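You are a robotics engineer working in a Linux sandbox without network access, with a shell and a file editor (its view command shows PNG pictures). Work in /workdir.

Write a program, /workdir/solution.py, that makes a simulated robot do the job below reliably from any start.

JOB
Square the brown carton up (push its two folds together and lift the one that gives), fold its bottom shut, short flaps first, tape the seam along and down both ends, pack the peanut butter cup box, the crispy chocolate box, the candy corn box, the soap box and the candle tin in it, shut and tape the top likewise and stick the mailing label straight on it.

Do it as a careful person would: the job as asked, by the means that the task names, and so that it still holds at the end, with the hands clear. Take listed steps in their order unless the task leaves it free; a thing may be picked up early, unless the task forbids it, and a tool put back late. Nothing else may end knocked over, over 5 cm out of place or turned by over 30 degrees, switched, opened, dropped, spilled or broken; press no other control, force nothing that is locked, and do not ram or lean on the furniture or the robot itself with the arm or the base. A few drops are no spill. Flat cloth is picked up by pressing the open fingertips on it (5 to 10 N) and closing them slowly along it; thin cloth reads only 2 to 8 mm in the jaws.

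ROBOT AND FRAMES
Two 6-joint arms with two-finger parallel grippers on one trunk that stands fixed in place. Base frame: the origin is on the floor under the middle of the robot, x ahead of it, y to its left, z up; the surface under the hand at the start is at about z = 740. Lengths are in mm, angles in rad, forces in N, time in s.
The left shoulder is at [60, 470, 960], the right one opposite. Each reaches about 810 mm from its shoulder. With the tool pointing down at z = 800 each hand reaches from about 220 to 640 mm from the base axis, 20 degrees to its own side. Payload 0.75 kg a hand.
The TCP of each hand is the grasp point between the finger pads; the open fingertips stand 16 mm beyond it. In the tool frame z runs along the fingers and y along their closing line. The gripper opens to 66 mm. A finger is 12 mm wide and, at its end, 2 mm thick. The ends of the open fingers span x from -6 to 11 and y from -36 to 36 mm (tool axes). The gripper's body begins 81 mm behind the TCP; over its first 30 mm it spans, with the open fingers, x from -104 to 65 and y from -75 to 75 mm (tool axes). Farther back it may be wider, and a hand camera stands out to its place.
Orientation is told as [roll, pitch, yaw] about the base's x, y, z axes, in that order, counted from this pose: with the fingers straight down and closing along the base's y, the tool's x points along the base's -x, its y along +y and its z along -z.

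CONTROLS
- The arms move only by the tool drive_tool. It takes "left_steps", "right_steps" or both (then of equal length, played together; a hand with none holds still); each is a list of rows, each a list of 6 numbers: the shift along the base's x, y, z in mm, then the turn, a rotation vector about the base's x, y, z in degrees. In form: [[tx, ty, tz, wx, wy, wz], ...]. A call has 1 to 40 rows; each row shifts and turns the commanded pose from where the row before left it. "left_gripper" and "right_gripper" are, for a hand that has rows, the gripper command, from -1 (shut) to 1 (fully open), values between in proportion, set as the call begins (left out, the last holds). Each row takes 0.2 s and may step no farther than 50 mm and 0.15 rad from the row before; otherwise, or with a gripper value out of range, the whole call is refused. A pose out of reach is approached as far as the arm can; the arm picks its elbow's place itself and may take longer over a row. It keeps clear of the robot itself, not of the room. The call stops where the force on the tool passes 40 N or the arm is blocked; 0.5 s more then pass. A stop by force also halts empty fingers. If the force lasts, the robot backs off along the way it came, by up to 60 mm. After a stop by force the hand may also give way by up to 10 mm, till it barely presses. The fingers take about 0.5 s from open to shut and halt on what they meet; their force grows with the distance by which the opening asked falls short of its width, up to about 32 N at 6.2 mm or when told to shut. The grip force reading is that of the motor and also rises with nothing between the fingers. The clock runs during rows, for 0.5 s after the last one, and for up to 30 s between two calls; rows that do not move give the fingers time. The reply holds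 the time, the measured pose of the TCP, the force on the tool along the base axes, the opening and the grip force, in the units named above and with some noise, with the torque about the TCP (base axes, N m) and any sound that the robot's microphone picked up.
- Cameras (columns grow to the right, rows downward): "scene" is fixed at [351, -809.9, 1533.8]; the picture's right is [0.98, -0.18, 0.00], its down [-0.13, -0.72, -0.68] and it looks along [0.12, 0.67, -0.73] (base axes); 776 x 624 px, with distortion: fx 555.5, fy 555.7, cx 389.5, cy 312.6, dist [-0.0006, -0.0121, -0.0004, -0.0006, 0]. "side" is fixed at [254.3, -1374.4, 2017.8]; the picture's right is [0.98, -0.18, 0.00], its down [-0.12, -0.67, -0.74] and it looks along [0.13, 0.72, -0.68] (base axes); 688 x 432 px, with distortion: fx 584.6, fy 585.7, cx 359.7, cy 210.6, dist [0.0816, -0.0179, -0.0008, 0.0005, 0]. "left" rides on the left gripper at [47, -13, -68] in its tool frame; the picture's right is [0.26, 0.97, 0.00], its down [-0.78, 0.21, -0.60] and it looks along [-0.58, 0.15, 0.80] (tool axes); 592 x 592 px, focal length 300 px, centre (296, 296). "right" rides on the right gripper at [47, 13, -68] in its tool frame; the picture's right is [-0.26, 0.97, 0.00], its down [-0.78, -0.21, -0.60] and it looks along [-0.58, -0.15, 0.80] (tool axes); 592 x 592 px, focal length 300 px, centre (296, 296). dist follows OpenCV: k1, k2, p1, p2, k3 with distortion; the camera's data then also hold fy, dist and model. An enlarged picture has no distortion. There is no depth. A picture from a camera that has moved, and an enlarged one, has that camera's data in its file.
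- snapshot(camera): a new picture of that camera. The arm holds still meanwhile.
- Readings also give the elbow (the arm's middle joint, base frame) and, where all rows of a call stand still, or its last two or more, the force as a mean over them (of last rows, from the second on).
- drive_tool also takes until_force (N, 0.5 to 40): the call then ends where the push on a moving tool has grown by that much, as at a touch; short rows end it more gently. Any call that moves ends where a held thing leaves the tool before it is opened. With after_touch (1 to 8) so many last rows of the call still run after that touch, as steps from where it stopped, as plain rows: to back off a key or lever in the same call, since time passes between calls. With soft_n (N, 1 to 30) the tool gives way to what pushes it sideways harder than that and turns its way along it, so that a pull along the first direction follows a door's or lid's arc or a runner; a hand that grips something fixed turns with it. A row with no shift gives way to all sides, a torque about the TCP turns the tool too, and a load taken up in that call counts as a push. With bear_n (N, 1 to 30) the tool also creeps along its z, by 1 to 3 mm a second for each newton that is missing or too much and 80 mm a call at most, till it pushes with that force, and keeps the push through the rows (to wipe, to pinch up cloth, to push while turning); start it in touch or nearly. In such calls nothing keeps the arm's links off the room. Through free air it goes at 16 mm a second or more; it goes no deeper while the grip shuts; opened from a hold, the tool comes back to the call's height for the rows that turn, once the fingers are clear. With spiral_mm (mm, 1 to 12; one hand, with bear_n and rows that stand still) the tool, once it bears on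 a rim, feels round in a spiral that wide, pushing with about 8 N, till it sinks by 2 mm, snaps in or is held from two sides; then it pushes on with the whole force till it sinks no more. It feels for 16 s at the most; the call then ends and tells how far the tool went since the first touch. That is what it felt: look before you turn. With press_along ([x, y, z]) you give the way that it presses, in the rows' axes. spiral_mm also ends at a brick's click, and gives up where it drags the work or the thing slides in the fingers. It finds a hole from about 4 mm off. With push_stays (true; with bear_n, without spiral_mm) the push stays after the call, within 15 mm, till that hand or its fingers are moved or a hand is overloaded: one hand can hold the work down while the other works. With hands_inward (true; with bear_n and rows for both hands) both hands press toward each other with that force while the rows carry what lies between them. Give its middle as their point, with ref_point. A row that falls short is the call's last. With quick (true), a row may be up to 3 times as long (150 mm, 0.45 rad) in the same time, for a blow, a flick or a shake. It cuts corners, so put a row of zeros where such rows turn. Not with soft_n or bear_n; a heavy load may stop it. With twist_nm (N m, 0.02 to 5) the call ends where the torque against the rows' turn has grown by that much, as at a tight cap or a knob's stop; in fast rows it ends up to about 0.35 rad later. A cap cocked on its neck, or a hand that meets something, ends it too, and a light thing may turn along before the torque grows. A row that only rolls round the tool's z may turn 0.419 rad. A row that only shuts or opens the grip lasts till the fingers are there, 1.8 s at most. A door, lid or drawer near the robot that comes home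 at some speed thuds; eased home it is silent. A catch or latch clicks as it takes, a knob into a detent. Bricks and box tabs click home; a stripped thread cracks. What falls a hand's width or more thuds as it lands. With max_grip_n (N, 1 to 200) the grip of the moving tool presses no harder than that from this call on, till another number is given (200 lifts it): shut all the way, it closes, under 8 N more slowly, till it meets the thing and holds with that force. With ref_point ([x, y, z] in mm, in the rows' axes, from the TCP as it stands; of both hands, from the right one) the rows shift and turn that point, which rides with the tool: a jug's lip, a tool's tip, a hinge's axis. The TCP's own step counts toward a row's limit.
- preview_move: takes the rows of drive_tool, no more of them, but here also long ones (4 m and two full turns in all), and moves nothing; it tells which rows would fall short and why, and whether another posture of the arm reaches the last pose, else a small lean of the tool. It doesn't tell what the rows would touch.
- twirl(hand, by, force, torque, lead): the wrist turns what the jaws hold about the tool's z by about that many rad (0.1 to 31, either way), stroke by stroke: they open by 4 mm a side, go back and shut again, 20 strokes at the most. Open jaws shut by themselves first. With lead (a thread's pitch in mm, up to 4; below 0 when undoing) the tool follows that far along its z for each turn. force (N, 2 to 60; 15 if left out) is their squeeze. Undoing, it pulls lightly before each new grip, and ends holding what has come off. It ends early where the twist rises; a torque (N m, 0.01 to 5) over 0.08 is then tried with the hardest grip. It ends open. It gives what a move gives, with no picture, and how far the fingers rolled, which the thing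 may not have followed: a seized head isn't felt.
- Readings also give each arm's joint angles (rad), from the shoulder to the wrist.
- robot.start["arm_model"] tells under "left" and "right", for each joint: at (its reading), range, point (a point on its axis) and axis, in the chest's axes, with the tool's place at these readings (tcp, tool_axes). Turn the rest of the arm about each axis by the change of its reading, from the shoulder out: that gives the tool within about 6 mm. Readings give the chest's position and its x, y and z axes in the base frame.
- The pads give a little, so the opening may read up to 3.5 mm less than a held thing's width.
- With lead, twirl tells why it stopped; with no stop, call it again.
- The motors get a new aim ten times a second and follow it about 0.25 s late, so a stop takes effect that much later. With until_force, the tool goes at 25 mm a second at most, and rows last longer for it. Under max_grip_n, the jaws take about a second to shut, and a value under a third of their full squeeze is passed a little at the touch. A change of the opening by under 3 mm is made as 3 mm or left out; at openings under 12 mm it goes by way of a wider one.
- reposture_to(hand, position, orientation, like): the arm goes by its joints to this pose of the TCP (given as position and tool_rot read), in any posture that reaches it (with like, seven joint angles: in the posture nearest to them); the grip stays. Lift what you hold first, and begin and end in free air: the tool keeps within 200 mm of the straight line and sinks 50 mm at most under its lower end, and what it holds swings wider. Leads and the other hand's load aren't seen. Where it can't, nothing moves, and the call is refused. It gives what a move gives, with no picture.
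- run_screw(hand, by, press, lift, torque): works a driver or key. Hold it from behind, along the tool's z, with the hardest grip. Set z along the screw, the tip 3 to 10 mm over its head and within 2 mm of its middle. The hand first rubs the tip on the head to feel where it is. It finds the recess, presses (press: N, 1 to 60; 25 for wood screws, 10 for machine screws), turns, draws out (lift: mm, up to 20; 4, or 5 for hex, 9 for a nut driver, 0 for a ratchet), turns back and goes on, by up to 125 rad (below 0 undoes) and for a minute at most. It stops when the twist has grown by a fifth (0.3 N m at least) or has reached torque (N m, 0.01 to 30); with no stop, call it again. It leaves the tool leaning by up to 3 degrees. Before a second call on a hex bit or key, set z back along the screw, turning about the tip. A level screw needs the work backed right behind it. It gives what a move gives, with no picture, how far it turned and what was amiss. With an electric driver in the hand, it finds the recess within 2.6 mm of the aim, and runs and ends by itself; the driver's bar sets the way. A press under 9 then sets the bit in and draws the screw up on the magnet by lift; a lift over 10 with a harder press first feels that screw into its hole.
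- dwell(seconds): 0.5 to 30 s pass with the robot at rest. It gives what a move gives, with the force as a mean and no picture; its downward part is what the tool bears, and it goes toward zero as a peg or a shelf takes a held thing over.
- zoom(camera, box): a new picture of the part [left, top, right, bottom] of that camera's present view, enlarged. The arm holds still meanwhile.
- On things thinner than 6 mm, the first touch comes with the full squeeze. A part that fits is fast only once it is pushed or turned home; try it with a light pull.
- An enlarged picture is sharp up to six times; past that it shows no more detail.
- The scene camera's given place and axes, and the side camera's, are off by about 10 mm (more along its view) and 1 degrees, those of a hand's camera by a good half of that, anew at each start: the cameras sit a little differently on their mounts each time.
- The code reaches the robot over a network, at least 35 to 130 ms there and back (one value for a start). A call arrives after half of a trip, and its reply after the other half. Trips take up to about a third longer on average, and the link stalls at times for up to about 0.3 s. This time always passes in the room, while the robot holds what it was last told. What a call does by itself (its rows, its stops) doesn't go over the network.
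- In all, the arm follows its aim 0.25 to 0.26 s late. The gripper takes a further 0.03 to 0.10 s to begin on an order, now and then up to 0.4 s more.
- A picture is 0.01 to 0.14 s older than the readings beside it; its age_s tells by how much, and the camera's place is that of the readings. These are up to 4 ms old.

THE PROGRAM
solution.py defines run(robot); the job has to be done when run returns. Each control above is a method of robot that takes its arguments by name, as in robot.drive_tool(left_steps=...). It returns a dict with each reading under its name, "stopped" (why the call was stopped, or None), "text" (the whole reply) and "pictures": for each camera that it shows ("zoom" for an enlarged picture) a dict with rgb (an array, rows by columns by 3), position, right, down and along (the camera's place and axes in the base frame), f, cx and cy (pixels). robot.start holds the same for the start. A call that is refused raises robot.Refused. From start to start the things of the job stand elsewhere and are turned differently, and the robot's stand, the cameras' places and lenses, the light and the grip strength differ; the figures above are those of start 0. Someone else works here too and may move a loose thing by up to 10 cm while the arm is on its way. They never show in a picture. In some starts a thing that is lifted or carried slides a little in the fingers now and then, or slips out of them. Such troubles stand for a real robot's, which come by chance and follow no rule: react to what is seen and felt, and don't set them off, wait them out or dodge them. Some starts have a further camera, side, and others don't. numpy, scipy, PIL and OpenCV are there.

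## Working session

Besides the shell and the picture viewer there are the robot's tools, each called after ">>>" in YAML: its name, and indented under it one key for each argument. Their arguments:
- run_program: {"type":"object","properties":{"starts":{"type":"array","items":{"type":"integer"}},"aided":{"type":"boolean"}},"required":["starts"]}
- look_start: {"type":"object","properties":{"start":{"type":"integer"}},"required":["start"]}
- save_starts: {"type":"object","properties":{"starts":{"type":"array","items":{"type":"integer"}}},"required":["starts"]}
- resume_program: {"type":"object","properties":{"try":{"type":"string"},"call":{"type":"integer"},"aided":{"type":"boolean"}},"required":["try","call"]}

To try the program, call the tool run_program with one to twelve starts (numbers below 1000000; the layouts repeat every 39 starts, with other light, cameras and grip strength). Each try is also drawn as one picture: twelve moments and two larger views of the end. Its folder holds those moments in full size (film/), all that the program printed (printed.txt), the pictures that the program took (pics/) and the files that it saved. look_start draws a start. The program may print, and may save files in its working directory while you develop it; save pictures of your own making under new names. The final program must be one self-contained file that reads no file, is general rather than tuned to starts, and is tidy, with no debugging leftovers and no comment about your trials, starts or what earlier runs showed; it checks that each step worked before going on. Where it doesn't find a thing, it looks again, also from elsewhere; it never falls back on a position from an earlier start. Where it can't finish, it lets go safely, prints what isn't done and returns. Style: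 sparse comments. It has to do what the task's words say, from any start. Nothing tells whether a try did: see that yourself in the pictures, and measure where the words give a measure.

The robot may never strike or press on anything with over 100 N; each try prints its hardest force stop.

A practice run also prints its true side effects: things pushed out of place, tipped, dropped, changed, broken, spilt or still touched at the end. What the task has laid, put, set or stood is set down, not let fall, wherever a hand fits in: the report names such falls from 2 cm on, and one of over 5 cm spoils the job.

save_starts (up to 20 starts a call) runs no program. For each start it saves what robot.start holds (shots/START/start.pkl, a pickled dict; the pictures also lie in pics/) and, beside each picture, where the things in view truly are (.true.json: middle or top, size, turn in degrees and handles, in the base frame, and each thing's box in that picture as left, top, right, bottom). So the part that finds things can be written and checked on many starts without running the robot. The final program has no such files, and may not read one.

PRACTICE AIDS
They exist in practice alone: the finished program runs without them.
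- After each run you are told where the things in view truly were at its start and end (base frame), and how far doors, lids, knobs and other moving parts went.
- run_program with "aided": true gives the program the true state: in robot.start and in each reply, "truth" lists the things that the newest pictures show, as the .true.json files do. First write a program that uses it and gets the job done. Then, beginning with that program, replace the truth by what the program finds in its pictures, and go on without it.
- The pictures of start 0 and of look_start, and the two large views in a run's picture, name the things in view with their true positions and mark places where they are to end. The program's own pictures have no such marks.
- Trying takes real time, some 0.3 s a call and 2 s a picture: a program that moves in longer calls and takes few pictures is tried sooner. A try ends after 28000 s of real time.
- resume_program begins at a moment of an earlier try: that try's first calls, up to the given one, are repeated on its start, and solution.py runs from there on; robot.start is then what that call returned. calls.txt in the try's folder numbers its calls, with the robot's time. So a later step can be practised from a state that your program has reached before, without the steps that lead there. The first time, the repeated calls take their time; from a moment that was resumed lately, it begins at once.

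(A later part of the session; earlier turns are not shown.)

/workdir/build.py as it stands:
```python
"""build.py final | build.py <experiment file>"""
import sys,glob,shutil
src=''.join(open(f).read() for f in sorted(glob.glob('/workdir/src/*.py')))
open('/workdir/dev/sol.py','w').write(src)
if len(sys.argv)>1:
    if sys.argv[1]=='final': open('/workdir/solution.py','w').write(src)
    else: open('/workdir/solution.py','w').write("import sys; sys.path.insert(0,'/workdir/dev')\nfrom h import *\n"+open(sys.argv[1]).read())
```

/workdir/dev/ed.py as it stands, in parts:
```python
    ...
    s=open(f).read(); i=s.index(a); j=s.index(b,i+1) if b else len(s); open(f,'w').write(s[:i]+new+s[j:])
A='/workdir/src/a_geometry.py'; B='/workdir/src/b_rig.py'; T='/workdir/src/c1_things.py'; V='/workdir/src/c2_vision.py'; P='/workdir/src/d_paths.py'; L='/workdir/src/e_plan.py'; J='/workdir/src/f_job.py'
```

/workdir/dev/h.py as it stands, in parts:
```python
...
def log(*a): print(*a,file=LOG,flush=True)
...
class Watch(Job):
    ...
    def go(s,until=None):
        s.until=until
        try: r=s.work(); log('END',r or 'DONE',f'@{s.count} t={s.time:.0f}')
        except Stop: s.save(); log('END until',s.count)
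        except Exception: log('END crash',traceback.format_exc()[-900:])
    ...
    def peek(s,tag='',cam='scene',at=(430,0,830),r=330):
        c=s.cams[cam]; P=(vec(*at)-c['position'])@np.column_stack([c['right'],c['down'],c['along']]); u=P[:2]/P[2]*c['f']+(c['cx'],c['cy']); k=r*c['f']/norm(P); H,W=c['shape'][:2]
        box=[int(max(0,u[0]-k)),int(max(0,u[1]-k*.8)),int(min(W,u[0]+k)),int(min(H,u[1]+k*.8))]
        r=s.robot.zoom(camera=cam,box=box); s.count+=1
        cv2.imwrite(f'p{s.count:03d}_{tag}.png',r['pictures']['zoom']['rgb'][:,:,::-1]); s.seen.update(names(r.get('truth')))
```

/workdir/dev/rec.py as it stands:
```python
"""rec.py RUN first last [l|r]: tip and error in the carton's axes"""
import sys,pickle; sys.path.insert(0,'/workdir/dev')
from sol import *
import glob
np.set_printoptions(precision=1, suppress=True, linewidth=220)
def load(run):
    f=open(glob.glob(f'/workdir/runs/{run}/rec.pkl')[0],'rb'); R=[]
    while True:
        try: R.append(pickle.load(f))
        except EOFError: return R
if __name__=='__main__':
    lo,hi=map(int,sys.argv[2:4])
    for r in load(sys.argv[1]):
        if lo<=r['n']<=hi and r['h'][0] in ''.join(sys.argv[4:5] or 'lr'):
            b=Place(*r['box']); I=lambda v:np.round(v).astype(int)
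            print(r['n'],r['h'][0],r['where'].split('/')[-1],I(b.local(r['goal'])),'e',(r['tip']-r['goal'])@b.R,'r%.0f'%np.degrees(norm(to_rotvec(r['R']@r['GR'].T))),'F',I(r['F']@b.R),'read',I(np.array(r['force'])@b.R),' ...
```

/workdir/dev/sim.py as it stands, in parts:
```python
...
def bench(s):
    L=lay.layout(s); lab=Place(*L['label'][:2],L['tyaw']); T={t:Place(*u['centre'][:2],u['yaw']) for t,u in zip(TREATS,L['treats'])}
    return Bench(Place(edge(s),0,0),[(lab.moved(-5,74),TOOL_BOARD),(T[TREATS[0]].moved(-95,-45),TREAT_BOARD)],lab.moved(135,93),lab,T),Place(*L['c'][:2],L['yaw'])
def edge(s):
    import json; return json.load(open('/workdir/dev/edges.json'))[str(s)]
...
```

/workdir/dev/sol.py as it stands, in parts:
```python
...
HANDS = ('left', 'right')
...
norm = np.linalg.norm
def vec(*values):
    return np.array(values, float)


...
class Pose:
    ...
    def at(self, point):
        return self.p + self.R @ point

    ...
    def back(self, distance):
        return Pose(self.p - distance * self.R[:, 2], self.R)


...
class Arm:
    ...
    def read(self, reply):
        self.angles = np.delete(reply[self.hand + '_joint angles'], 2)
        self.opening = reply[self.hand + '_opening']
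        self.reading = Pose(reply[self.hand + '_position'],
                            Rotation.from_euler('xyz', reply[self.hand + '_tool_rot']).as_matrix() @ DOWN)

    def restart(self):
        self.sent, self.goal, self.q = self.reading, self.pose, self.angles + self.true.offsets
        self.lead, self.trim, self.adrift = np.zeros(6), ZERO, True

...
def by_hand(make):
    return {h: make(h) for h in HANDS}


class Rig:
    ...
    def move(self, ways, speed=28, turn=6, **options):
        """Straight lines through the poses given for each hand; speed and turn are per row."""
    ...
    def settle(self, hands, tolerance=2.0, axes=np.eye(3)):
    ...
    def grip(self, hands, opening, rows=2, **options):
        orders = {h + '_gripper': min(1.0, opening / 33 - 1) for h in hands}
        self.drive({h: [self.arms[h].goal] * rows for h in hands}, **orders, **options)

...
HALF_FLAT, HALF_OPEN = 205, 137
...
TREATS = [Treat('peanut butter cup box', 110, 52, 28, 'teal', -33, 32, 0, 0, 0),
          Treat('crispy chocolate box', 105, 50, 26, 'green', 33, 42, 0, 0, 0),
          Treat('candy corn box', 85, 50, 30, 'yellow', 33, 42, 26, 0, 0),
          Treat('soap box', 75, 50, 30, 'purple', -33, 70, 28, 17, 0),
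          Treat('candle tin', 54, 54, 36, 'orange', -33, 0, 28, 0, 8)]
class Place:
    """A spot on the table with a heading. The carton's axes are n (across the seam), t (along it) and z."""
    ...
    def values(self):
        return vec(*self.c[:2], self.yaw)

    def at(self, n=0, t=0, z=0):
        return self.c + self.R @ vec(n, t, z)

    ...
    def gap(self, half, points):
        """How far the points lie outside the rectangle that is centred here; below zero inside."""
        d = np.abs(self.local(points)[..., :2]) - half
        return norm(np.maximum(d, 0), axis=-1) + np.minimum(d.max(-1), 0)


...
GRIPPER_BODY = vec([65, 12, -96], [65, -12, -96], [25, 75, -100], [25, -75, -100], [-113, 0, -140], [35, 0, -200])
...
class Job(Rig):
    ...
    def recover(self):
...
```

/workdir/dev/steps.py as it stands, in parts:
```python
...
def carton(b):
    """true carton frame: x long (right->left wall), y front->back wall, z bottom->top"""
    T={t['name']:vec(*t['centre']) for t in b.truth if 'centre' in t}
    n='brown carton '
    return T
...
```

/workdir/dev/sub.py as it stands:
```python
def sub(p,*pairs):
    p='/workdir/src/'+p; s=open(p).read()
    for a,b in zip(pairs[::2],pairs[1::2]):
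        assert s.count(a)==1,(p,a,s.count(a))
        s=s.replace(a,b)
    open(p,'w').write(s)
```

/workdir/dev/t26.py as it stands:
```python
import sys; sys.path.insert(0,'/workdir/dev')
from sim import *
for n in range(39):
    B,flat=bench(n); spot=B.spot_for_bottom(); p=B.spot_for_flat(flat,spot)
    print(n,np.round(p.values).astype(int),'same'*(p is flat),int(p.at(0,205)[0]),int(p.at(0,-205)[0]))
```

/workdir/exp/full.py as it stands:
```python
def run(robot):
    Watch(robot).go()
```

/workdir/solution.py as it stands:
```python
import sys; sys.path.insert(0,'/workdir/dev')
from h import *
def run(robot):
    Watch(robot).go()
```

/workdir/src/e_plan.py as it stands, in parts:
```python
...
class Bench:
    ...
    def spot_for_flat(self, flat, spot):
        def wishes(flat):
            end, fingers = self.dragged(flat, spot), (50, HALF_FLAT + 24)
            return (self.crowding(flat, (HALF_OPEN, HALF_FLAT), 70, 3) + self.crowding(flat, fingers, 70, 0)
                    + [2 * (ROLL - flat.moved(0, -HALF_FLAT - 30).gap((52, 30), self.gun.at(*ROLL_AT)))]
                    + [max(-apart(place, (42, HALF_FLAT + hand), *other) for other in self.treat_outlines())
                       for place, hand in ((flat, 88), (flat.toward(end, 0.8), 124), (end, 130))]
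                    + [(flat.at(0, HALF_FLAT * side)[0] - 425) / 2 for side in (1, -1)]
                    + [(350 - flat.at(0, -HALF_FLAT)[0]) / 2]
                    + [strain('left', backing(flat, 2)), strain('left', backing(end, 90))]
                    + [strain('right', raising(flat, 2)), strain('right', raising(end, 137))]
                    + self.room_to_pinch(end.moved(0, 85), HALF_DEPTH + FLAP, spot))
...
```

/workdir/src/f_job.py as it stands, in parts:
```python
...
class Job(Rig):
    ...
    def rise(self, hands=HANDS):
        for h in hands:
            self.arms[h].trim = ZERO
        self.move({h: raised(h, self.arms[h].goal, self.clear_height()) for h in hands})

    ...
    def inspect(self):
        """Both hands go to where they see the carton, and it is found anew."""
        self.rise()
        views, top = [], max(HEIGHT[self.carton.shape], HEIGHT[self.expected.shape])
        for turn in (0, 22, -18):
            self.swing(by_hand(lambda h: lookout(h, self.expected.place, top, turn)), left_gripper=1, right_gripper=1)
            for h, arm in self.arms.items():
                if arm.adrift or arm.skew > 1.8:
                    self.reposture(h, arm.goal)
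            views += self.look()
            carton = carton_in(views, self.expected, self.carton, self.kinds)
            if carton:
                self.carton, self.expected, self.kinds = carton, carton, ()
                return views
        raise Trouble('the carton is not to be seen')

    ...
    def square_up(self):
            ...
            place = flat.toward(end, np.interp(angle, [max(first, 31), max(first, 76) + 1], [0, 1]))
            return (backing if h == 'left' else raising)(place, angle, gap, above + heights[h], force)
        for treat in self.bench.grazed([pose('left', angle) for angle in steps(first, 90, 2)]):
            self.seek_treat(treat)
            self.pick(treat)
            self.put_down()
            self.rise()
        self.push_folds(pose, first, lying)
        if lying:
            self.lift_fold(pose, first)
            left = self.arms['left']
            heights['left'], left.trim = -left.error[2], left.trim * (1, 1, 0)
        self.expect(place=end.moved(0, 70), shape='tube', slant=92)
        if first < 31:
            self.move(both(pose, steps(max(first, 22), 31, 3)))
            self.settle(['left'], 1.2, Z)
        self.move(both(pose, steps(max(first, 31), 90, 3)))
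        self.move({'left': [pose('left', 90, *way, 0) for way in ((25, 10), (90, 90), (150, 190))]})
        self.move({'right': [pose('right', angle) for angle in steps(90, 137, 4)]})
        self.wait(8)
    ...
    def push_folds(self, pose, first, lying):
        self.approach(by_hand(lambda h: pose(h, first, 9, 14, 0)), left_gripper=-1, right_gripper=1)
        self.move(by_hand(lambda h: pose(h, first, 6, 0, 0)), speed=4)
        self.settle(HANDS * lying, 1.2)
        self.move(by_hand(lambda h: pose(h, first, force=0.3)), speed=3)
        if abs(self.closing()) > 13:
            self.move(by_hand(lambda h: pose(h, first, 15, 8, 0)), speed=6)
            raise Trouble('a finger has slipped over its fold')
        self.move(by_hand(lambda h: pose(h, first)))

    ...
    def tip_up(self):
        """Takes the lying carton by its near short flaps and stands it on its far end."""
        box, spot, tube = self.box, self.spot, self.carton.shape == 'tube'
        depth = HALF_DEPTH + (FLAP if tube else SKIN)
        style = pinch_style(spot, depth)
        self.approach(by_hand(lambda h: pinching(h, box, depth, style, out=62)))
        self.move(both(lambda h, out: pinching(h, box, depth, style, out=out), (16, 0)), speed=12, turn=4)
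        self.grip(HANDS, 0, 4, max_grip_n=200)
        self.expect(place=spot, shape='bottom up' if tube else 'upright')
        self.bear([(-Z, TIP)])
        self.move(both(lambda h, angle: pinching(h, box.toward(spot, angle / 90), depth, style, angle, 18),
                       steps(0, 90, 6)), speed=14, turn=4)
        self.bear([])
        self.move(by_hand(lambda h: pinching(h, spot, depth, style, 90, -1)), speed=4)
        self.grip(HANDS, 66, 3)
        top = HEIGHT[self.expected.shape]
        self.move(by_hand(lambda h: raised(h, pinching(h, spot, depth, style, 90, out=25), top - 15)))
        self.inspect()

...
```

```bash
cd /workdir && cat > dev/t29.py <<'E'
import sys,pickle; sys.path.insert(0,'/workdir/dev')
from sol import *
from rec import load
import glob
np.set_printoptions(precision=1, suppress=True, linewidth=220)
import sol,__main__
run=sys.argv[1]
print(sorted(map(int,[f.split('/')[-1] for f in glob.glob(f'/workdir/runs/{run}/st/*')])))
st=pickle.load(open(f'/workdir/runs/{run}/st/27','rb'))
B=st['bench']
print([ (b.values,h) for b,h in B.boards], B.edge.values)
for r in load(run):
    if 53<=r['n']<=62 and r['h']=='left':
        b=Place(*r['box'])
        R=r['R']; 
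        print(r['n'],r['tip'],'board gap',B.boards[1][0].gap(B.boards[1][1],r['tip']).round(1),np.round(r['q'],2),r['force'],r['trim'])
        tcp=r['tip']-R@vec(4,-2,16)
        print('   body',(tcp+GRIPPER_BODY@R.T).round().tolist())
E
./py dev/t29.py 123_start199; cat /tmp/a.txt; ./py dev/t26.py > /tmp/b.txt; paste /tmp/b.txt | head -40
```

```text
[0, 27]
[(array([ 412.1, -339.2,    0.7]), (165, 140)), (array([490.1, 375.8,  -0.9]), (160, 100))] [200.    0.    0.4]
53 [306.9 255.4 846.3] board gap 31.6 [ 0.4 -0.   2.4  0.9  0.5 -0.1] [3.7, -0.4, -2.1] [0. 0. 0.]
   body [[233.0, 309.0, 937.0], [238.0, 289.0, 949.0], [261.0, 373.0, 909.0], [288.0, 245.0, 983.0], [405.0, 357.0, 980.0], [255.0, 356.0, 1033.0]]
54 [308.9 256.1 755.9] board gap 29.7 [ 0.4  0.3  2.5  1.6  0.4 -0.9] [-0.9, 1.4, 1.7] [0. 0. 0.]
   body [[235.0, 310.0, 846.0], [239.0, 290.0, 858.0], [262.0, 374.0, 818.0], [289.0, 246.0, 893.0], [406.0, 358.0, 891.0], [255.0, 356.0, 942.0]]
56 [309.6 253.7 741.5] board gap 31.1 [ 0.4  0.4  2.5  1.7  0.4 -1. ] [-5.4, 3.8, 8.7] [0. 0. 0.]
   body [[235.0, 307.0, 831.0], [240.0, 287.0, 843.0], [263.0, 371.0, 804.0], [290.0, 244.0, 878.0], [407.0, 356.0, 876.0], [256.0, 354.0, 928.0]]
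57 [309.7 253.  741.7] board gap 31.6 [ 0.4  0.4  2.5  1.7  0.4 -1. ] [-7.9, 8.9, 15.3] [-0.4 -1.  -0.3]
   body [[235.0, 307.0, 831.0], [240.0, 286.0, 843.0], [263.0, 370.0, 804.0], [290.0, 243.0, 879.0], [407.0, 355.0, 876.0], [256.0, 353.0, 928.0]]
58 [310.3 252.9 741.3] board gap 31.4 [ 0.4  0.4  2.5  1.7  0.4 -1. ] [-7.8, 9.8, 18.7] [-0.9 -1.6 -0.8]
   body [[236.0, 306.0, 831.0], [240.0, 286.0, 843.0], [263.0, 370.0, 803.0], [290.0, 243.0, 878.0], [407.0, 356.0, 876.0], [256.0, 353.0, 927.0]]
59 [310.1 253.  741.2] board gap 31.3 [ 0.4  0.4  2.5  1.7  0.4 -1. ] [-0.7, 6.2, 15.3] [-1.8 -2.  -1. ]
   body [[235.0, 307.0, 831.0], [240.0, 286.0, 843.0], [263.0, 370.0, 803.0], [290.0, 243.0, 878.0], [406.0, 356.0, 876.0], [255.0, 354.0, 927.0]]
60 [312.7 248.6 740.7] board gap 33.8 [ 0.5  0.4  2.5  1.7  0.4 -1. ] [2.4, -2.0, 0.9] [0. 0. 0.]
   body [[238.0, 301.0, 831.0], [243.0, 281.0, 843.0], [264.0, 365.0, 803.0], [294.0, 239.0, 878.0], [409.0, 353.0, 875.0], [258.0, 348.0, 927.0]]
61 [312.6 248.6 741.2] board gap 33.8 [ 0.5  0.4  2.5  1.7  0.4 -1. ] [1.6, -0.6, -0.3] [0. 0. 0.]
   body [[238.0, 301.0, 831.0], [243.0, 281.0, 843.0], [264.0, 365.0, 803.0], [293.0, 239.0, 878.0], [409.0, 352.0, 875.0], [258.0, 349.0, 927.0]]
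62 [317.5 238.1 756. ] board gap 41.7 [ 0.5  0.3  2.5  1.7  0.4 -0.9] [-8.0, 4.5, 30.4] [0. 0. 0.]
   body [[241.0, 293.0, 843.0], [245.0, 273.0, 855.0], [266.0, 357.0, 813.0], [296.0, 233.0, 893.0], [410.0, 349.0, 888.0], [258.0, 344.0, 937.0]]
0 [405 -61   0]  405 405
1 [397  27  -4]  410 384
2 [385 -55   6]  363 407
3 [401  22   1]  397 404
4 [347  39  11]  306 387
5 [405  84   0]  404 406
6 [416  -6   0]  415 415
7 [387 -29   9]  355 418
8 [403  54   3]  392 413
9 [395  -3   8]  365 424
10 [391 -46   2]  382 399
11 [405  -8   0]  405 405
12 [405  47   2]  399 410
13 [397 -44  -3]  408 385
14 [405 -30   0]  405 404
15 [392  27  -3]  401 382
16 [405 -10   0]  405 405
17 [403   2   0]  402 404
18 [400  -6  -3]  409 389
19 [393  37   5]  373 411
20 [405 -79  -3]  414 395
21 [396  61   5]  377 414
22 [404  43   1]  400 408
23 [397 -17  -2]  402 390
24 [405 -10   0]  405 405
25 [398 -28  -3]  409 387
26 [397 101   8]  369 424
27 [405  14   0]  405 405
28 [399 155   0]  398 398
29 [383 -12   9]  352 413
30 [405 -10   0]  405 405
31 [405  28   0]  405 405
32 [403 -23   3]  392 413
33 [405   0   1]  401 408
34 [386  91  -7]  411 359
35 [405  90   0]  405 405
36 [403 153   0]  403 403
37 [403  52   0]  402 404
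38 [397 -30  -3]  407 386
0 [405 -61   0]  405 405
1 [397  27  -4]  410 384
2 [385 -55   6]  363 407
3 [401  22   1]  397 404
4 [347  39  11]  306 387
5 [405  84   0]  404 406
6 [416  -6   0]  415 415
7 [387 -29   9]  355 418
8 [403  54   3]  392 413
9 [395  -3   8]  365 424
10 [391 -46   2]  382 399
11 [405  -8   0]  405 405
12 [405  47   2]  399 410
13 [397 -44  -3]  408 385
14 [405 -30   0]  405 404
15 [392  27  -3]  401 382
16 [405 -10   0]  405 405
17 [403   2   0]  402 404
18 [400  -6  -3]  409 389
19 [393  37   5]  373 411
20 [405 -79  -3]  414 395
21 [396  61   5]  377 414
22 [404  43   1]  400 408
23 [397 -17  -2]  402 390
24 [405 -10   0]  405 405
25 [398 -28  -3]  409 387
26 [397 101   8]  369 424
27 [405  14   0]  405 405
28 [399 155   0]  398 398
29 [383 -12   9]  352 413
30 [405 -10   0]  405 405
31 [405  28   0]  405 405
32 [403 -23   3]  392 413
33 [405   0   1]  401 408
34 [385  90  -7]  411 359
35 [405  90   0]  405 405
36 [403 153   0]  403 403
37 [403  52   0]  402 404
38 [397 -30  -3]  407 386
```

```bash
cd /workdir && ls runs | grep -E "start(4|43|82|121|160|199)$"; cat > dev/t30.py <<'E'
import sys,pickle,glob,os; sys.path.insert(0,'/workdir/dev')
from sol import *
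from rec import load
np.set_printoptions(precision=0, suppress=True, linewidth=220)
rows=[]
for d in sorted(glob.glob('/workdir/runs/1[012]*_start*')):
    if not os.path.exists(d+'/rec.pkl'): continue
    R=[r for r in load(os.path.basename(d)) if r['h']=='left' and 'push_folds' in r['where'] and 'approach' not in r['where']]
    if not R: continue
    R=[r for r in R if r['n']<R[0]['n']+8]
    rows.append((R[0]['tip'][0],os.path.basename(d),int(d.split('start')[1])%39,R[0]['tip'][1],R[0]['q'][2],[int(r['force'][2]) for r in R],[round(r['tip'][2]-740,1) for r in R]))
for r in sorted(rows)[:28]: print(int(r[0]),r[1],r[2],int(r[3]),round(r[4],2),r[5],[float(x) for x in r[6]])
print(len(rows)); print(np.percentile([max(r[5]) for r in rows],[10,50,75,90,100]))
E
./py dev/t30.py
```

```text
100_start43
103_start82
105_start82
107_start82
114_start160
116_start43
123_start199Traceback (most recent call last):
  File "/workdir/dev/t30.py", line 8, in <module>
    R=[r for r in load(os.path.basename(d)) if r['h']=='left' and 'push_folds' in r['where'] and 'approach' not in r['where']]
                                                                                  ~^^^^^^^^^
KeyError: 'where'
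```

```bash
cd /workdir && sed -i "s/'push_folds' in r\['where'\] and 'approach' not in r\['where'\]/'push_folds' in r.get('where','') and 'approach' not in r['where']/" dev/t30.py && ./py dev/t30.py
```

```text
307 116_start43 4 256 2.46 [3, 15, 16] [0.7, 0.8, 0.9]
309 123_start199 4 253 2.47 [8, 15, 18, 15, 0] [1.5, 1.7, 1.3, 1.2, 0.7]
332 116_start158 2 157 2.13 [3, 3, 10] [-0.0, 1.1, -0.1]
342 123_start197 2 158 2.1 [5, 7, 9] [0.4, 0.4, 0.7]
352 116_start58 19 241 2.17 [6, 9, 17] [0.9, 1.4, 0.8]
353 116_start46 7 182 2.17 [5, 12, 14] [1.0, 0.8, 1.1]
353 111_start136 19 240 2.18 [4, 4, 9] [0.4, 0.6, 0.6]
356 110_start127 10 182 2.16 [1, 2, 2, 6, 15] [4.1, 2.5, 0.8, 0.4, 0.1]
356 116_start68 29 198 2.19 [2, 1, 2, 9] [1.4, 0.5, 0.7, 0.4]
360 110_start124 7 182 2.14 [3, 2, 3, 9] [0.1, 0.2, 0.5, 0.5]
363 116_start49 10 181 2.11 [2, 9, 14] [0.6, 0.4, 0.5]
369 116_start48 9 218 2.16 [7, 9, 12, 14, 18] [1.5, 1.3, 1.3, 1.4, 1.0]
373 111_start138 21 276 2.23 [3, 2, 6, 13] [0.8, 0.8, 0.7, 0.4]
384 116_start164 8 259 2.15 [2, 1, 1, 2, 10] [0.5, 0.8, 1.2, 0.3, 0.1]
388 111_start140 23 192 2.02 [1, 4, 6] [0.5, -0.5, -0.4]
397 113_start149 32 185 1.98 [2, 2, 9] [1.5, 1.2, 1.0]
398 113_start154 37 263 2.09 [2, 7, -3] [0.5, 1.4, 6.7]
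399 111_start134 17 209 2.01 [1, 1, 3, 7] [1.4, 0.9, -0.5, -0.3]
399 113_start145 28 364 2.14 [4, 7, -1, 3, 7] [1.2, 0.8, 1.3, 1.0, 1.3]
403 111_start131 14 186 1.96 [1, 3, 6] [0.5, -0.3, -0.4]
403 113_start144 27 227 2.02 [2, 3, 7] [0.7, 0.7, 1.0]
403 123_start200 5 297 2.09 [2, 1, 3] [1.7, 1.2, 0.2]
404 123_start193 37 264 2.06 [2, 5, 9] [0.7, 0.9, 0.6]
404 113_start150 33 211 1.98 [1, 6, 0, 0, 0, 0] [1.8, 1.1, 1.5, 1.2, 2.1, 2.2]
404 110_start120 3 236 2.04 [7, 7, -1, 0, 0] [1.1, 1.3, 1.4, 2.3, 1.4]
405 110_start129 12 252 2.03 [1, 6, 10] [1.1, 0.5, 1.2]
405 111_start133 16 204 1.96 [6, 6, 9] [0.9, 1.1, 1.5]
406 113_start155 38 181 1.9 [1, 7, 6] [0.4, 1.0, 1.3]
50
[ 6.  9. 10. 15. 18.]
```

```bash
cd /workdir && cat > dev/t31.py <<'E'
import sys,pickle,glob,os; sys.path.insert(0,'/workdir/dev')
from sol import *
from rec import load
np.set_printoptions(precision=1, suppress=True, linewidth=220)
E=[]
for d in sorted(glob.glob('/workdir/runs/1[012]*_start*')):
    if not os.path.exists(d+'/rec.pkl'): continue
    R=[r for r in load(os.path.basename(d)) if r['h']=='left' and 'push_folds' in r.get('where','') and 'approach' not in r['where']]
    if not R: continue
    r=R[0]; b=Place(*r['box'])
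    E.append(np.r_[(r['tip']-r['goal'])@b.R,r['force'][2],len([x for x in R if x['n']<r['n']+8 and norm(x['F'])==0])])
E=np.array(E); print(np.percentile(E,[0,10,50,90,100],axis=0))
E
./py dev/t31.py; sed -n 140,246p src/d_paths.py
```

```text
[[-2.2 -1.7 -1.5  1.2  1. ]
 [-0.9 -1.  -0.7  1.6  1. ]
 [ 0.2 -0.3  0.1  2.6  2. ]
 [ 1.3  0.7  1.4  6.7  4. ]
 [ 3.4  1.3  3.1  8.7  4. ]]

def flap_force(angle):
    return np.interp(angle, [0, 8, 90], [0, 3.5, 4])


def on_long_flap(hand, box, rim, angle, out=0, press=0, t=0, side=0):
    s = SIDE[hand]

    def make(heading, angle):
        normal, radius = vec(s * cos(angle), 0, sin(angle)), 68 - angle / 12
        p = vec(s * (HALF_N - radius * sin(angle)), t, rim + radius * cos(angle)) + (3 + out) * normal
        force = 0 if out else press + flap_force(angle)
        return box.tip(p, leaning(heading, 47), -force * normal - s * side * X)
    headings = range(70, 125, 5) if hand == 'left' else range(-150, -180, -5)
    return make(easiest(lambda heading: max(strain(hand, make(heading, a)) for a in (0, 90)), headings), angle)


def caging(hand, box, rim, out=0, above=0):
    """The open fingers on either side of the corner that is nearest to the hand's shoulder."""
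    s = SIDE[hand]

    def make(choice):
        angle, lean = choice
        middle = vec(HALF_N + SKIN - 33 * sin(angle), HALF_T + SKIN - 33 * cos(angle))
        p = s * (middle + (out + 6) * vec(cos(angle), sin(angle)))
        return box.tip((*p, rim - 20 + above), leaning(angle + 90 - 90 * s, lean))
    return reachable(hand, make, [(45, 15), (50, 22), (55, 29), (60, 36), (65, 43), (68, 50)])


def straddling(box, rim, above=0, force=0):
    return box.tip((0, 70, rim + SKIN + above), leaning(90, 30), -force * Z)


def steadying(box, rim, above=0, force=0):
    def make(choice):
        return box.tip((60, choice[0], rim + SKIN + above), leaning(choice[1], 40), -force * Z)
    return reachable('left', make, [(0, 15), (0, 30), (10, 40), (20, 45)])


class Grasp:
    """Where the tape gun is in the right hand: its roller and its axes, in tool axes."""
    ON_HANDLE = Pose(vec(-184, 33, -9), rot(Y, -38) @ DOWN @ rot(Z, 180))

    def __init__(self, pivot=0, slide=ZERO, twist=0):
        self.pivot, self.slide = pivot, slide
        self.R = rot(Y, -pivot) @ self.ON_HANDLE.R.T @ rot(Z, twist)
        self.roller = slide - self.R @ self.ON_HANDLE.p
        self.loads = [(-4.5 * Z, self.roller + self.R @ vec(-112, 45, 0))]

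    def gun(self, tool):
        return tool @ Pose(self.roller, self.R)

    def rolling(self, box, t, z, lean, force=ZERO):
        """The roller in the seam's plane, the handle leaning ahead."""
        gun = rot(X, -lean) @ np.column_stack([-Z, -Y, -X])
        return box.tip((0, t, z), gun @ self.R.T, force, self.roller)

    def lying(self, gun, above=0):
        """The gun on its side; the hand is canted round the handle, which keeps the wrist from straightening."""
        def make(cant, lift=0):
            handle = self.ON_HANDLE.p
            return gun.tip(handle + (GUN_Z + lift) * Z, rot(X, -cant) @ self.R.T, point=self.roller + self.R @ handle)
        cant = easiest(lambda cant: 3.52 - inverse('right', make(cant))[3] % (2 * np.pi), range(0, 18, 2))
        return make(cant + 0.15 * min(above, 180), above + 0.3 * cant)


def on_handle(gun, above=0):
    return gun.tip((-225, 33, GUN_Z - 18 + above), DOWN)


def holding(treat, base, R, lean):
    """On a treat whose underside has its middle at base."""
    return placed(base + R @ vec(-treat.offset, 0, treat.height - 16), R @ leaning(0, lean))


def picking(treat, place, level):
    """The pose that takes the treat, and its lean; that is more than the treat's own where it lies far off."""
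    inward = bearing(SHOULDER['left'] - place.at())
    heading = inward + wrap(place.yaw - inward, 180) * (treat.length > treat.width)

    def make(lean):
        yaw = 120 + wrap(heading - 120, 180) if lean == treat.lean else heading
        return holding(treat, place.at(z=level), rot(Z, yaw), lean)
    leans = [treat.lean, *range(13, 54, 4)]
    lean = easiest(lambda lean: strain('left', make(lean)) + (-8 if lean == treat.lean else 8), leans)
    return make(lean), lean


def stowing(treat, box, t, z):
    """The treat is rolled, so that the gripper's body stays in the middle of the opening."""
    s, roll = np.sign(treat.n), 18
    base = box.at(treat.n + 2 * s, t, z + treat.width / 2 * sin(roll))
    return holding(treat, base, box.R @ rot(Y, -roll * s) @ rot(Z, 90), treat.lean)


ON_LABEL = placed(vec(-40, 0, 0), rot(Z, -40) @ aim(X, x=Y))


def holding_label(place, z, back=0, rise=0, hold=ON_LABEL):
    """The label's near third between the fingertips, bent up by 30 degrees; place and z are those of the flat label."""
    return place.tip((-40 - back, 0, z + 12 + rise), rot(Y, 30), point=-40 * X) @ hold


def patting(place, z, along, above=0, force=0):
    def make(lean, above=20, force=0):
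        return place.tip((along, 0, z + above), leaning(0, lean), -force * Z)
    return make(easiest(lambda lean: strain('left', make(lean)), range(30, 51, 4)), above, force)
```

```bash
cd /workdir && ./lg 123 "196" | head -5; grep -n -A14 "tape the top" runs/123_start196/log.txt | cut -c1-260 | head -40
```

```text
29:-- tape the top @385 t=781
30-  [395] upri [391.2 -14.3  59.9] d[3.1 0.4] 1 sl92  s0.48
31-  [397] tape gun moved[ 8.  -9.2] -1 s0.91 
32-  grasp 1.8 [3.5 0.  1.5]
33:  PRINT Trying to tape the top: no tape comes off the roll
34-  [434] let_go | l [332.6  23.1 847.1] e[1.9 2.3 2.1] F[ 1.  -1.3 13.2] o65.3 | r [447.  -47.6 858.5] e[11.7 -7.7  1. ] F[ 3.3  2.4 10.1] o21.8
35-  [455] upri [391.4 -14.4  60. ] d[ 0.  -0.2] 0 sl92 lL54 lR52 s0.50
36-  heard 417:r 421:r 438:S
37:-- tape the top #1 @455 t=917
38-  grasp 2.4 [3. 0. 1.]
39-  [531] upri [391.1 -14.   59.8] d[0.2 0.5] -0 sl92 lL93 lR74 s0.38
40-  bare 0
41-  heard 478:r 479:r 480:r 483:r 484:r 485:r 488:rr 489:r 492:rr 495:r 498:rr 510:r 512:r 513:r 514:SrS
42--- lay the label on it @534 t=1080
43-  [536] label moved[ 0.2 -0.3] 0 s0.71 err[-0.2 -2.1] -0.5
44-  hold [-5.5  2.  -0. ] [-0. -0.  0.]
45--- press the label down @564 t=1137
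46-  [568] label on  moved[-2.6  0.7] -1 s0.69 err[0.9 0.3] -0.8
47-  [579] label on  moved[-3.9  0.3] -0 s0.70 err[-0.2 -0.5] -0.6
48-  PRINT The label is 0.1 degrees off straight.
49-END DONE @579 t=1160grep: /workdir/runs/123/log.txt: No such file or directory
```

```bash
cd /workdir && ./py dev/rec.py 123_start196 412 440 r; ./py dev/rec.py 123_start196 470 490 r
```

```text
414 r face_wall [   0 -147  799] e [-1.1  2.1 -5.1] r1 F [0 0 0] read [ 0 -1 -1] o22 
415 r face_wall [   0 -147  799] e [ 0.4 -0.9  1.4] r1 F [0 0 0] read [-4  4 -4] o22 
416 r roll [   0 -139  799] e [-1.9  0.6 -2.4] r1 F [0 0 0] read [ 6 -4 -4] o22 
417 r roll [   0 -136  799] e [ 1.6 11.   2.1] r2 F [0 5 0] read [ 6 -9 -5] o23 rip
418 r roll [   0 -136  816] e [1.2 2.3 4.9] r2 F [0 5 0] read [ 1 -6 -7] o23 
419 r roll [   0 -136  818] e [0.5 1.6 2.9] r3 F [0 6 0] read [-4 -4 -5] o24 
420 r roll [   0 -136  820] e [0.9 5.4 2.8] r4 F [0 8 0] read [-3 -5 -5] o24 
421 r roll [   0 -136  835] e [-3.1 -1.4 -6.8] r2 F [0 5 0] read [  6 -11  -5] o24 rip
422 r roll [   0 -136  837] e [-1.7 -1.5  0.2] r1 F [0 6 0] read [-5 -5 -4] o24 
423 r roll [   0 -136  839] e [-1.5 -1.7 -0.8] r2 F [0 8 0] read [-5 -6 -7] o24 
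424 r roll [   0 -139  869] e [ 0.6 -1.6 -3.8] r1 F [0 0 0] read [ 6 -2 -5] o22 
425 r roll [   0 -108  868] e [ 2.2 -0.3 -2.9] r1 F [0 0 0] read [ 5 -3 -5] o22 
426 r roll [   0 -106  858] e [ 2.1 -3.7  1.6] r1 F [ 0  0 -9] read [ 4 -2  8] o22 
427 r roll [   0 -104  858] e [ 1.5 -5.4  1.5] r0 F [  0   0 -10] read [ 5 -3  8] o22 
428 r roll [   0 -102  858] e [-0.8 -5.8  0.5] r1 F [  0   0 -12] read [ 4 -2 11] o22 
429 r roll [  0 -83 858] e [ -1.4 -11.6   1.5] r1 F [ 0  0 -9] read [ 3 -2  7] o22 
430 r roll [  0 -81 858] e [ -0.9 -14.1   1.9] r2 F [  0   0 -10] read [ 1 -2  8] o22 
431 r roll [  0 -79 858] e [ -2.5 -14.    0.3] r2 F [  0   0 -12] read [-1 -2  9] o22 
432 r roll [  0 -55 858] e [  1.8 -13.6   1.7] r2 F [ 0  0 -9] read [ 3 -1  7] o22 
433 r roll [  0 -53 858] e [  0.5 -12.7   1.6] r2 F [  0   0 -10] read [ 2 -2  8] o22 
434 r roll [  0 -51 858] e [ -0.8 -14.    1. ] r2 F [  0   0 -12] read [ 4 -2 10] o22 
435 r return_gun [  0 -63 875] e [ 2.5 -2.6 -1.5] r0 F [0 0 0] read [-6  2 -5] o22 
438 r return_gun [   0 -110  895] e [ 2.2 -7.3  1.8] r1 F [0 0 0] read [-6  1 -5] o22 snap
439 r return_gun [-192 -143  962] e [-1.  -1.4 -1. ] r1 F [0 0 0] read [ 4 -2 -4] o22 
440 r return_gun [-243 -159  937] e [-1.2 -0.8  0.8] r0 F [0 0 0] read [ 4 -2 -5] o22 
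475 r face_wall [   0 -147  799] e [-0.7  1.4 -4.9] r1 F [0 0 0] read [ 0  0 -2] o22 
476 r face_wall [   0 -147  799] e [ 1.  -1.3  0.4] r0 F [0 0 0] read [-5  4 -4] o22 
477 r roll [   0 -139  799] e [-2.   0.6 -2.1] r1 F [0 0 0] read [ 7 -4 -4] o22 
478 r roll [   0 -136  799] e [1.6 7.9 1.8] r2 F [0 5 0] read [  7 -10  -4] o22 rip
479 r roll [   0 -136  816] e [2.1 9.1 2. ] r1 F [0 5 0] read [ 2 -6 -8] o24 rip
480 r roll [   0 -136  835] e [-1.4 -3.6 -0.6] r1 F [0 5 0] read [ 3 -8 -7] o24 rip
481 r roll [   0 -139  870] e [-0.7  0.  -2.8] r1 F [0 0 0] read [ 7 -5 -3] o22 
482 r roll [   0 -108  868] e [ 0.5  0.6 -1.4] r0 F [0 0 0] read [ 7 -3 -4] o22 
483 r roll [   0 -106  858] e [ 0.9 -4.2  0. ] r1 F [ 0  0 -9] read [ 4 -3  7] o22 rip
484 r roll [  0 -83 858] e [ -2.1 -11.2   0.4] r1 F [ 0  0 -9] read [ 4 -3  7] o22 rip
485 r roll [  0 -55 858] e [ -1.4 -13.    0.5] r2 F [ 0  0 -9] read [ 4 -3  6] o22 rip
488 r roll [  0 -20 858] e [ -3.  -12.3  -0.5] r2 F [  0   0 -11] read [ 3 -1  9] o22 rip, rip
489 r roll [  0  15 858] e [ 2.7 -3.4 -0.1] r1 F [  0   0 -11] read [-1 -1  4] o22 rip
490 r roll [  0  17 858] e [ 0.4 -3.4 -0.2] r0 F [  0   0 -12] read [5 0 9] o22 
```

```bash
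cd /workdir && cat > /tmp/e.py <<'E'
from sub import sub
sub('f_job.py',
"""        self.settle(HANDS * lying, 1.2)
""",
"""        if lying:
            self.settle(['left'], 1.2, Z)
            self.settle(['right'], 1.2)
""",
"""        self.grip(HANDS, 66, 3)
        self.move(by_hand(lambda h: self.arms[h].goal.back(25) + 10 * Z), speed=8)
        self.rise()
""",
"""        for h, arm in self.arms.items():
            self.grip([h], arm.opening + 10, 3)
        self.move(by_hand(lambda h: self.arms[h].goal.back(25) + 10 * Z), speed=8)
        self.grip(HANDS, 66, 3)
        self.rise()
""")
E
cp /tmp/e.py dev/_e.py && ./py dev/_e.py && python3 build.py && cat exp/r4.py; cat py; cat sm
```

```text
from h import *
def run(robot):
    Watch(robot,'111_start136',226).go(until='pack')
#!/bin/bash
PYTHONPATH=/workdir/dev:$PYTHONPATH exec python3 "$@"
#!/bin/bash
# sm RUNNUMBER: the unusual lines of each log
for d in /workdir/runs/$1_*; do r=$(basename $d); echo "=== ${r#*_start} L$(( ${r#*_start} % 39 ))"; /workdir/lg $r | grep -v "^-- [^#]*$" | grep -v "  \[[0-9]*\] \(flat\|tube\|bott\|upri\|on i\) [^ET]*$" | grep -v "frame\|bare 0\|hold\|label moved\|label on .*s0.[5-9]\|degrees off\|s0.[6-9][0-9] $" | sed 's/ heard//; s/[0-9]*:\([rS]\)/\1/g; s/ (the readings.*//' | cut -c1-150 | paste -sd' ' | sed 's/  */ /g'; done
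```

```bash
cd /workdir && cat > exp/r5.py <<'E'
from h import *
def run(robot):
    s=Watch(robot,'123_start199',27); s.count=60
    for a in s.arms.values(): a.read(robot.start); a.restart()
    flat=Place(353.5,44.1,12.1)
    s.carton=s.expected=s.carton._replace(place=flat)
    s.bench.treats[TREATS[0]]=Place(*flat.at(111,274)[:2],s.bench.treats[TREATS[0]].yaw+20)
    log(robot.start['text'][:400])
    s.recover(); s.peek('after')
    s.go(until='stand it')
E
python3 build.py exp/r5.py; cat solution.py | head -20
```

```text
import sys; sys.path.insert(0,'/workdir/dev')
from h import *
from h import *
def run(robot):
    s=Watch(robot,'123_start199',27); s.count=60
    for a in s.arms.values(): a.read(robot.start); a.restart()
    flat=Place(353.5,44.1,12.1)
    s.carton=s.expected=s.carton._replace(place=flat)
    s.bench.treats[TREATS[0]]=Place(*flat.at(111,274)[:2],s.bench.treats[TREATS[0]].yaw+20)
    log(robot.start['text'][:400])
    s.recover(); s.peek('after')
    s.go(until='stand it')
```

>>> resume_program:
  try: "123_start199"
  call: 60
  aided: true

```text
start 199: the program ran to its end; ended at 188 s after 52 calls; force stops 1, the hardest at 43 N; side effects: none; picture: runs/124_start199/film.png
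truly, at the start (base frame, mm): brown carton middle [389.0, 125.0, 742.0], turned -90.0 degrees; peanut butter cup box middle [398.0, 327.0, 760.0], turned 178.0 degrees; brown carton inside top [344.0, 125.0, 828.0], turned -90.0 degrees; crispy chocolate box middle [400.0, 420.0, 759.0], turned -180.0 degrees; candy corn box middle [533.0, 323.0, 761.0], turned 175.0 degrees; soap box middle [530.0, 416.0, 761.0], turned 178.0 degrees; candle tin middle [622.0, 376.0, 764.0], turned 88.0 degrees; mailing label middle [414.0, -419.0, 821.0], turned -90.0 degrees; brown carton back wall middle [389.0, -45.0, 752.0], turned to 178.0 degrees (shut 90.0, open 0.0); brown carton back bottom flap middle [295.0, -45.0, 752.0], turned to 0.0 degrees (shut 90.0, open 0.0); brown carton back top flap middle [483.0, -45.0, 752.0], turned to 0.0 degrees (shut 90.0, open 0.0); brown carton front bottom flap middle [295.0, 125.0, 742.0], turned to 0.0 degrees (shut 90.0, open 0.0); brown carton left wall middle [389.0, 160.0, 749.0], turned to 2.0 degrees (shut 90.0, open 0.0); brown carton left bottom flap middle [299.0, 160.0, 749.0], turned to 0.0 degrees (shut 90.0, open 0.0); treat board middle [494.0, 369.0, 743.0], turned 88.0 degrees; brown carton front top flap middle [483.0, 125.0, 742.0], turned to 0.0 degrees (shut 90.0, open 0.0)
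truly, at the end (base frame, mm): brown carton middle [422.0, -12.0, 742.0], turned -77.0 degrees; peanut butter cup box middle [410.0, 327.0, 760.0], turned 158.0 degrees; brown carton inside top [379.0, -22.0, 828.0], turned -77.0 degrees; crispy chocolate box middle [400.0, 420.0, 759.0], turned -180.0 degrees; candy corn box middle [533.0, 323.0, 761.0], turned 175.0 degrees; soap box middle [530.0, 416.0, 761.0], turned 178.0 degrees; candle tin middle [622.0, 376.0, 764.0], turned 88.0 degrees; mailing label middle [414.0, -419.0, 821.0], turned -90.0 degrees; brown carton back bottom flap middle [329.0, -26.0, 915.0], turned to 0.0 degrees (shut 90.0, open 0.0); brown carton back wall middle [421.0, -5.0, 915.0], turned to 87.6 degrees (shut 90.0, open 0.0); brown carton right bottom flap middle [360.0, -148.0, 828.0], turned to 0.0 degrees (shut 90.0, open 0.0); brown carton left wall middle [395.0, 110.0, 829.0], turned to 92.4 degrees (shut 90.0, open 0.0); brown carton right wall middle [448.0, -128.0, 829.0], turned to 92.4 degrees (shut 90.0, open 0.0); brown carton left bottom flap middle [307.0, 90.0, 829.0], turned to 0.0 degrees (shut 90.0, open 0.0); brown carton back top flap middle [512.0, 15.0, 915.0], turned to 0.0 degrees (shut 90.0, open 0.0); brown carton left top flap middle [482.0, 130.0, 829.0], turned to 0.0 degrees (shut 90.0, open 0.0)
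truly, parts that move: brown carton back wall turns from 90 (shut) to 0 (open) degrees: 178 at the start, 45 to 178 on the way, 87.6 at the end; brown carton back bottom flap turns from 90 (shut) to 0 (open) degrees: 0 at the start, 0 to 0 on the way, 0 at the end; brown carton back top flap turns from 90 (shut) to 0 (open) degrees: 0 at the start, 0 to 0 on the way, 0 at the end; brown carton front bottom flap turns from 90 (shut) to 0 (open) degrees: 0 at the start, 0 to 0.3 on the way, 0.3 at the end; brown carton left wall turns from 90 (shut) to 0 (open) degrees: 2 at the start, 2 to 135 on the way, 92.4 at the end; brown carton left bottom flap turns from 90 (shut) to 0 (open) degrees: 0 at the start, 0 to 0 on the way, 0 at the end; brown carton front top flap turns from 90 (shut) to 0 (open) degrees: 0 at the start, 0 to 0.1 on the way, 0.1 at the end; brown carton left top flap turns from 90 (shut) to 0 (open) degrees: 0 at the start, 0 to 0 on the way, 0 at the end
```

```bash
cd /workdir && cp src/e_plan.py /tmp/e_plan.py && cat > dev/_e.py <<'E'
from sub import sub
sub('e_plan.py',
"""                    + [(flat.at(0, HALF_FLAT * side)[0] - 425) / 2 for side in (1, -1)]
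                    + [(350 - flat.at(0, -HALF_FLAT)[0]) / 2]
""",
"""                    + [(abs(flat.at(0, HALF_FLAT * side)[0] - 388) - 37) / 2 for side in (1, -1)]
""")
E
./py dev/_e.py && python3 build.py && ./py dev/t26.py > /tmp/c.txt; diff /tmp/b.txt /tmp/c.txt; sed -n 1,80p dev/sim.py
```

```text
5c5
< 4 [347  39  11]  306 387
---
> 4 [359  40  11]  318 400
8,9c8,9
< 7 [387 -29   9]  355 418
< 8 [403  54   3]  392 413
---
> 7 [386 -28   9]  354 416
> 8 [403  54   3]  393 413
11c11
< 10 [391 -46   2]  382 399
---
> 10 [389 -45   2]  380 398
14c14
< 13 [397 -44  -3]  408 385
---
> 13 [396 -44  -3]  407 385
16c16
< 15 [392  27  -3]  401 382
---
> 15 [395  27  -3]  406 383
22c22
< 21 [396  61   5]  377 414
---
> 21 [398  61   6]  377 418
24c24
< 23 [397 -17  -2]  402 390
---
> 23 [397 -17  -2]  403 390
30c30
< 29 [383 -12   9]  352 413
---
> 29 [385 -11   9]  352 418
33c33
< 32 [403 -23   3]  392 413
---
> 32 [403 -23   3]  393 412
35c35
< 34 [385  90  -7]  411 359
---
> 34 [403 113   3]  393 412
"""kinematic + collision dry run of the job: sim.py [starts]"""
import sys,os; sys.path.insert(0,'/workdir/dev')
from sol import *
import sol, lay, inspect as insp
np.set_printoptions(precision=1, suppress=True, linewidth=220)
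def bench(s):
    L=lay.layout(s); lab=Place(*L['label'][:2],L['tyaw']); T={t:Place(*u['centre'][:2],u['yaw']) for t,u in zip(TREATS,L['treats'])}
    return Bench(Place(edge(s),0,0),[(lab.moved(-5,74),TOOL_BOARD),(T[TREATS[0]].moved(-95,-45),TREAT_BOARD)],lab.moved(135,93),lab,T),Place(*L['c'][:2],L['yaw'])
def edge(s):
    import json; return json.load(open('/workdir/dev/edges.json'))[str(s)]
MARGIN=float(os.environ.get('MARGIN',3)); NEAR=['pean','cris','cand','soap','roll','feeder','handle']
def boxpts(lo,hi,n=(3,3,2)): return np.array(list(itertools.product(*[np.linspace(a,b,k) for a,b,k in zip(lo,hi,n)])))
BODY=[((-34,-75,-105),(25,75,-79)),((-113,-25,-140),(-60,25,-92)),((25,-12,-96),(65,25,-73)),((-35,-35,-230),(35,35,-100))]
def handpts(o):
    f=[(x,s*(o/2+y),z) for s in(1,-1) for x,y,z in((-1,1.5,16),(9,1.5,16),(-14,12,-20),(17,12,-12),(-27,26,-55),(24,20,-38),(29,26,-52))]
    return np.vstack([f]+[boxpts(*b,(4,7,2) if i==0 else (3,2,3)) for i,b in enumerate(BODY)])
GUN=np.array([ROLL_AT+(54*cos(a),54*sin(a),z) for a in range(0,360,30) for z in(-27,27)]+[(x,y,z) for x in(-294,-230) for y in(23,43) for z in(-15,15)]+[(0,0,-25),(0,0,25),(-12,25,25),(-12,25,-25)])
def depth(P,lo,hi): return np.minimum(P-lo,np.array(hi)-P).min(1).max()
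sol.carton_in=lambda v,e,b,k:e; sol.found=lambda v,m,g,*a:g; sol.grasp_in=lambda *a:Grasp(10,vec(5,0,4)); sol.hold_in=lambda *a:Pose(ON_LABEL.p-(8,6,0),ON_LABEL.R); sol.bare_spots=lambda *a:0; sol.print=lambda *a:0
class Mock:
    def __init__(s,n):
        import pickle; s.start=pickle.load(open(f'/workdir/shots/{n}/start.pkl','rb')); s.t=0; s.o=by_hand(lambda h:66); s.calls=0; s.pics=0
class Sim(Job):
    def __init__(s,n):
        s.n=n; super().__init__(Mock(n)); s.issues={}; s.B,s.flat=bench(n); s.target=None; s.notes=[]
    def where(s): return next(f'{f.function}@{f.lineno}' for f in insp.stack(0) if f.function in vars(Job) and f.function not in('approach','rise','roll','pat','look','lay','face_wall'))+':'+s.carton.shape[:3]
    def issue(s,k,v):
        k=s.w+' '+k; s.issues[k]=max(s.issues.get(k,-1e9),v)
    def call(s,c,**k):
        s.robot.calls+=1; s.robot.t+=k.get('seconds',0); return dict(stopped=None)
    def look(s,hands=HANDS): s.robot.pics+=len(hands); return [type('V',(),dict(tool=None))]*2
    def reposture(s,h,goal,near=None): a=s.arms[h]; a.goal=goal; a.q=a.angles=inverse(h,goal,near); a.sent=a.command(goal,a.q); a.adrift=False
    def survey(s):
        for h in HANDS: s.reposture(h,station(h,0))
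        for i in range(len(STATIONS)): s.swing(by_hand(lambda h:station(h,i,int(os.environ.get('ROUND',0)))))
        s.bench=s.B; s.carton=s.expected=s.carton._replace(place=s.flat); s.gun_home,s.spot=s.bench.gun,s.bench.spot_for_bottom(); s.inspect()
    def inspect(s):
        f=insp.stack(0)[1].function
        if f in('twist','slide_flat','tip_over','tip_up'): s.notes.append(f[:5]+str(s.expected.place))
        return Job.inspect(s)
    def pick(s,t): s.target=t; Job.pick(s,t)
    def grasp_fail(s): pass
    def work_on(s,n,a):
        if os.environ.get('BAD') and n=='tape the bottom' and not s.attempt:
            s.twist(s.bench.spot_for_taping(s.box,s.rim),12,3); s.take_gun(); top=s.rim+SKIN
            s.swing({'right':s.grasp.rolling(s.box,-175,max(top-30,875),0),'left':watching('left',s.box.at(0,-130,top),s.box.yaw+75,290,top+190)},4,40)
            s.let_go(); s.inspect(); s.slide_gun_home(); return True
        a(); return True
    heard=property(lambda s:'snap'+'rip'*20,lambda s,v:None)
    def drive(s,paths,**k):
        s.w=s.where(); n=len(next(iter(paths.values()))); s.robot.t+=n*.2+.6; s.robot.calls+=1
        for h in paths:
            if h+'_gripper' in k:
                o=(k[h+'_gripper']+1)*33
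                if o==0 and 'take_gun' in s.w: o=22
                if o==0 and 'pick' in s.w: o=s.target.width
                s.arms[h].opening=o
        for i in range(n):
            for h in paths:
                a=s.arms[h]; q0=a.q; sent=a.sent; g=paths[h][i]
                q=inverse(h,g,a.q); a.goal,a.q,a.angles=g,q,q
                if np.abs(q-q0).max()>.3: s.issue(h[0]+' jump',np.abs(q-q0).max())
                if joint_room(q)<.08: s.issue(h[0]+f' limit{np.argmin(np.minimum(q-LOWEST,HIGHEST-q))+1}',-joint_room(q))
                if q[4]<.15: s.issue(h[0]+' q5',-q[4])
                if stretch(h,g)>590: s.issue(h[0]+' reach',stretch(h,g))
                M=shoulder_moment(h,q,a.loads)
                if M>1.51: s.issue(h[0]+' M',M*100)
            if s.bench is None: continue
            P={h:a.goal.p+handpts(a.opening)@a.goal.R.T for h,a in s.arms.items()}
            if s.grasp: g=s.arms['right'].goal; P['gun']=g.at(s.grasp.roller)+GUN@(g.R@s.grasp.R).T
            B=s.bench
            if 'label' in s.w and s.arms['right'].opening==0 and 'swing' in [f.function for f in insp.stack(0)[:6]]:
                g=s.arms['right'].goal@ON_LABEL.reverse; P['label']=np.array([g.at(vec(x,y,z)) for x in(0,57) for y in(-38,38) for z in(0,-20)])
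                s.issue('label low',-P['label'][:,2].min())
            obs=[('platform',Place(0,0,0),(-300,-700,700),(178,700,832)),('feeder',B.label,(-33,-60,740),(85,60,821)),('card',B.edge,(480,-300,740),(670,400,760))]+[('card',B.edge,(480+.36*z,-300,740),(610,400,740+z)) for z in(70,140,200,265)]
            if not s.grasp: obs+=[('roll',B.gun,(-159,36,740),(-59,80,804)),('roll',B.gun,(-131,8,740),(-87,108,804)),('roll',B.gun,(-147,20,740),(-71,96,804)),('handle',B.gun,(-294,23,740),(-167,43,790))]
            obs+=[(t.name[:4],p,(-t.length/2,-t.width/2,740),(t.length/2,t.width/2,746+t.height)) for t,p in B.treats.items() if not(t is s.target and s.w[:4] in('pick','pack','put_','stow'))]
            free=[f.function for f in insp.stack(0)[:6]]
            if 'swing' in free or s.w[:4] in('take','retu','reac','pick','put_','seek'):
                H=s.clear_height()-25; hf={'flat':(137,205),'tube':(137,124),'on its side':(137,124)}.get(s.carton.shape,FOOTPRINT)
```

```bash
cd /workdir && cp /tmp/e_plan.py src/e_plan.py && python3 build.py && (./py dev/sim.py 2 4 5 9 > /tmp/s1.txt 2>&1; cut -c1-260 /tmp/s1.txt | head -20); cp -r src src_bak_0820; python3 build.py final && cp solution.py v/final_v6.py && awk 'length>120' solution.py | wc -l && python3 build.py exp/full.py
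```

```text
lay_label@1897:upr label low 4 2:-873 9:-873 4:-879 5:-880
return_gun@1703:bot l hits carton 4 2:3.21 9:3.21 5:3.21 4:3.21
return_gun@1703:upr l hits carton 4 9:3.21 5:3.21 4:3.21 2:3.21
return_gun@1712:bot g table 4 5:19.6 4:19.6 2:19.4 9:16.5
return_gun@1712:upr g table 4 5:19.6 4:19.6 2:19.4 9:16.5
take_gun@1695:bot g table 1 2:3.53
take_gun@1695:upr g table 1 2:3.53
tip_up@1526:tub r limit6 1 2:-0.0754
tip_up@1527:tub r limit6 1 2:-0.0754
0
```

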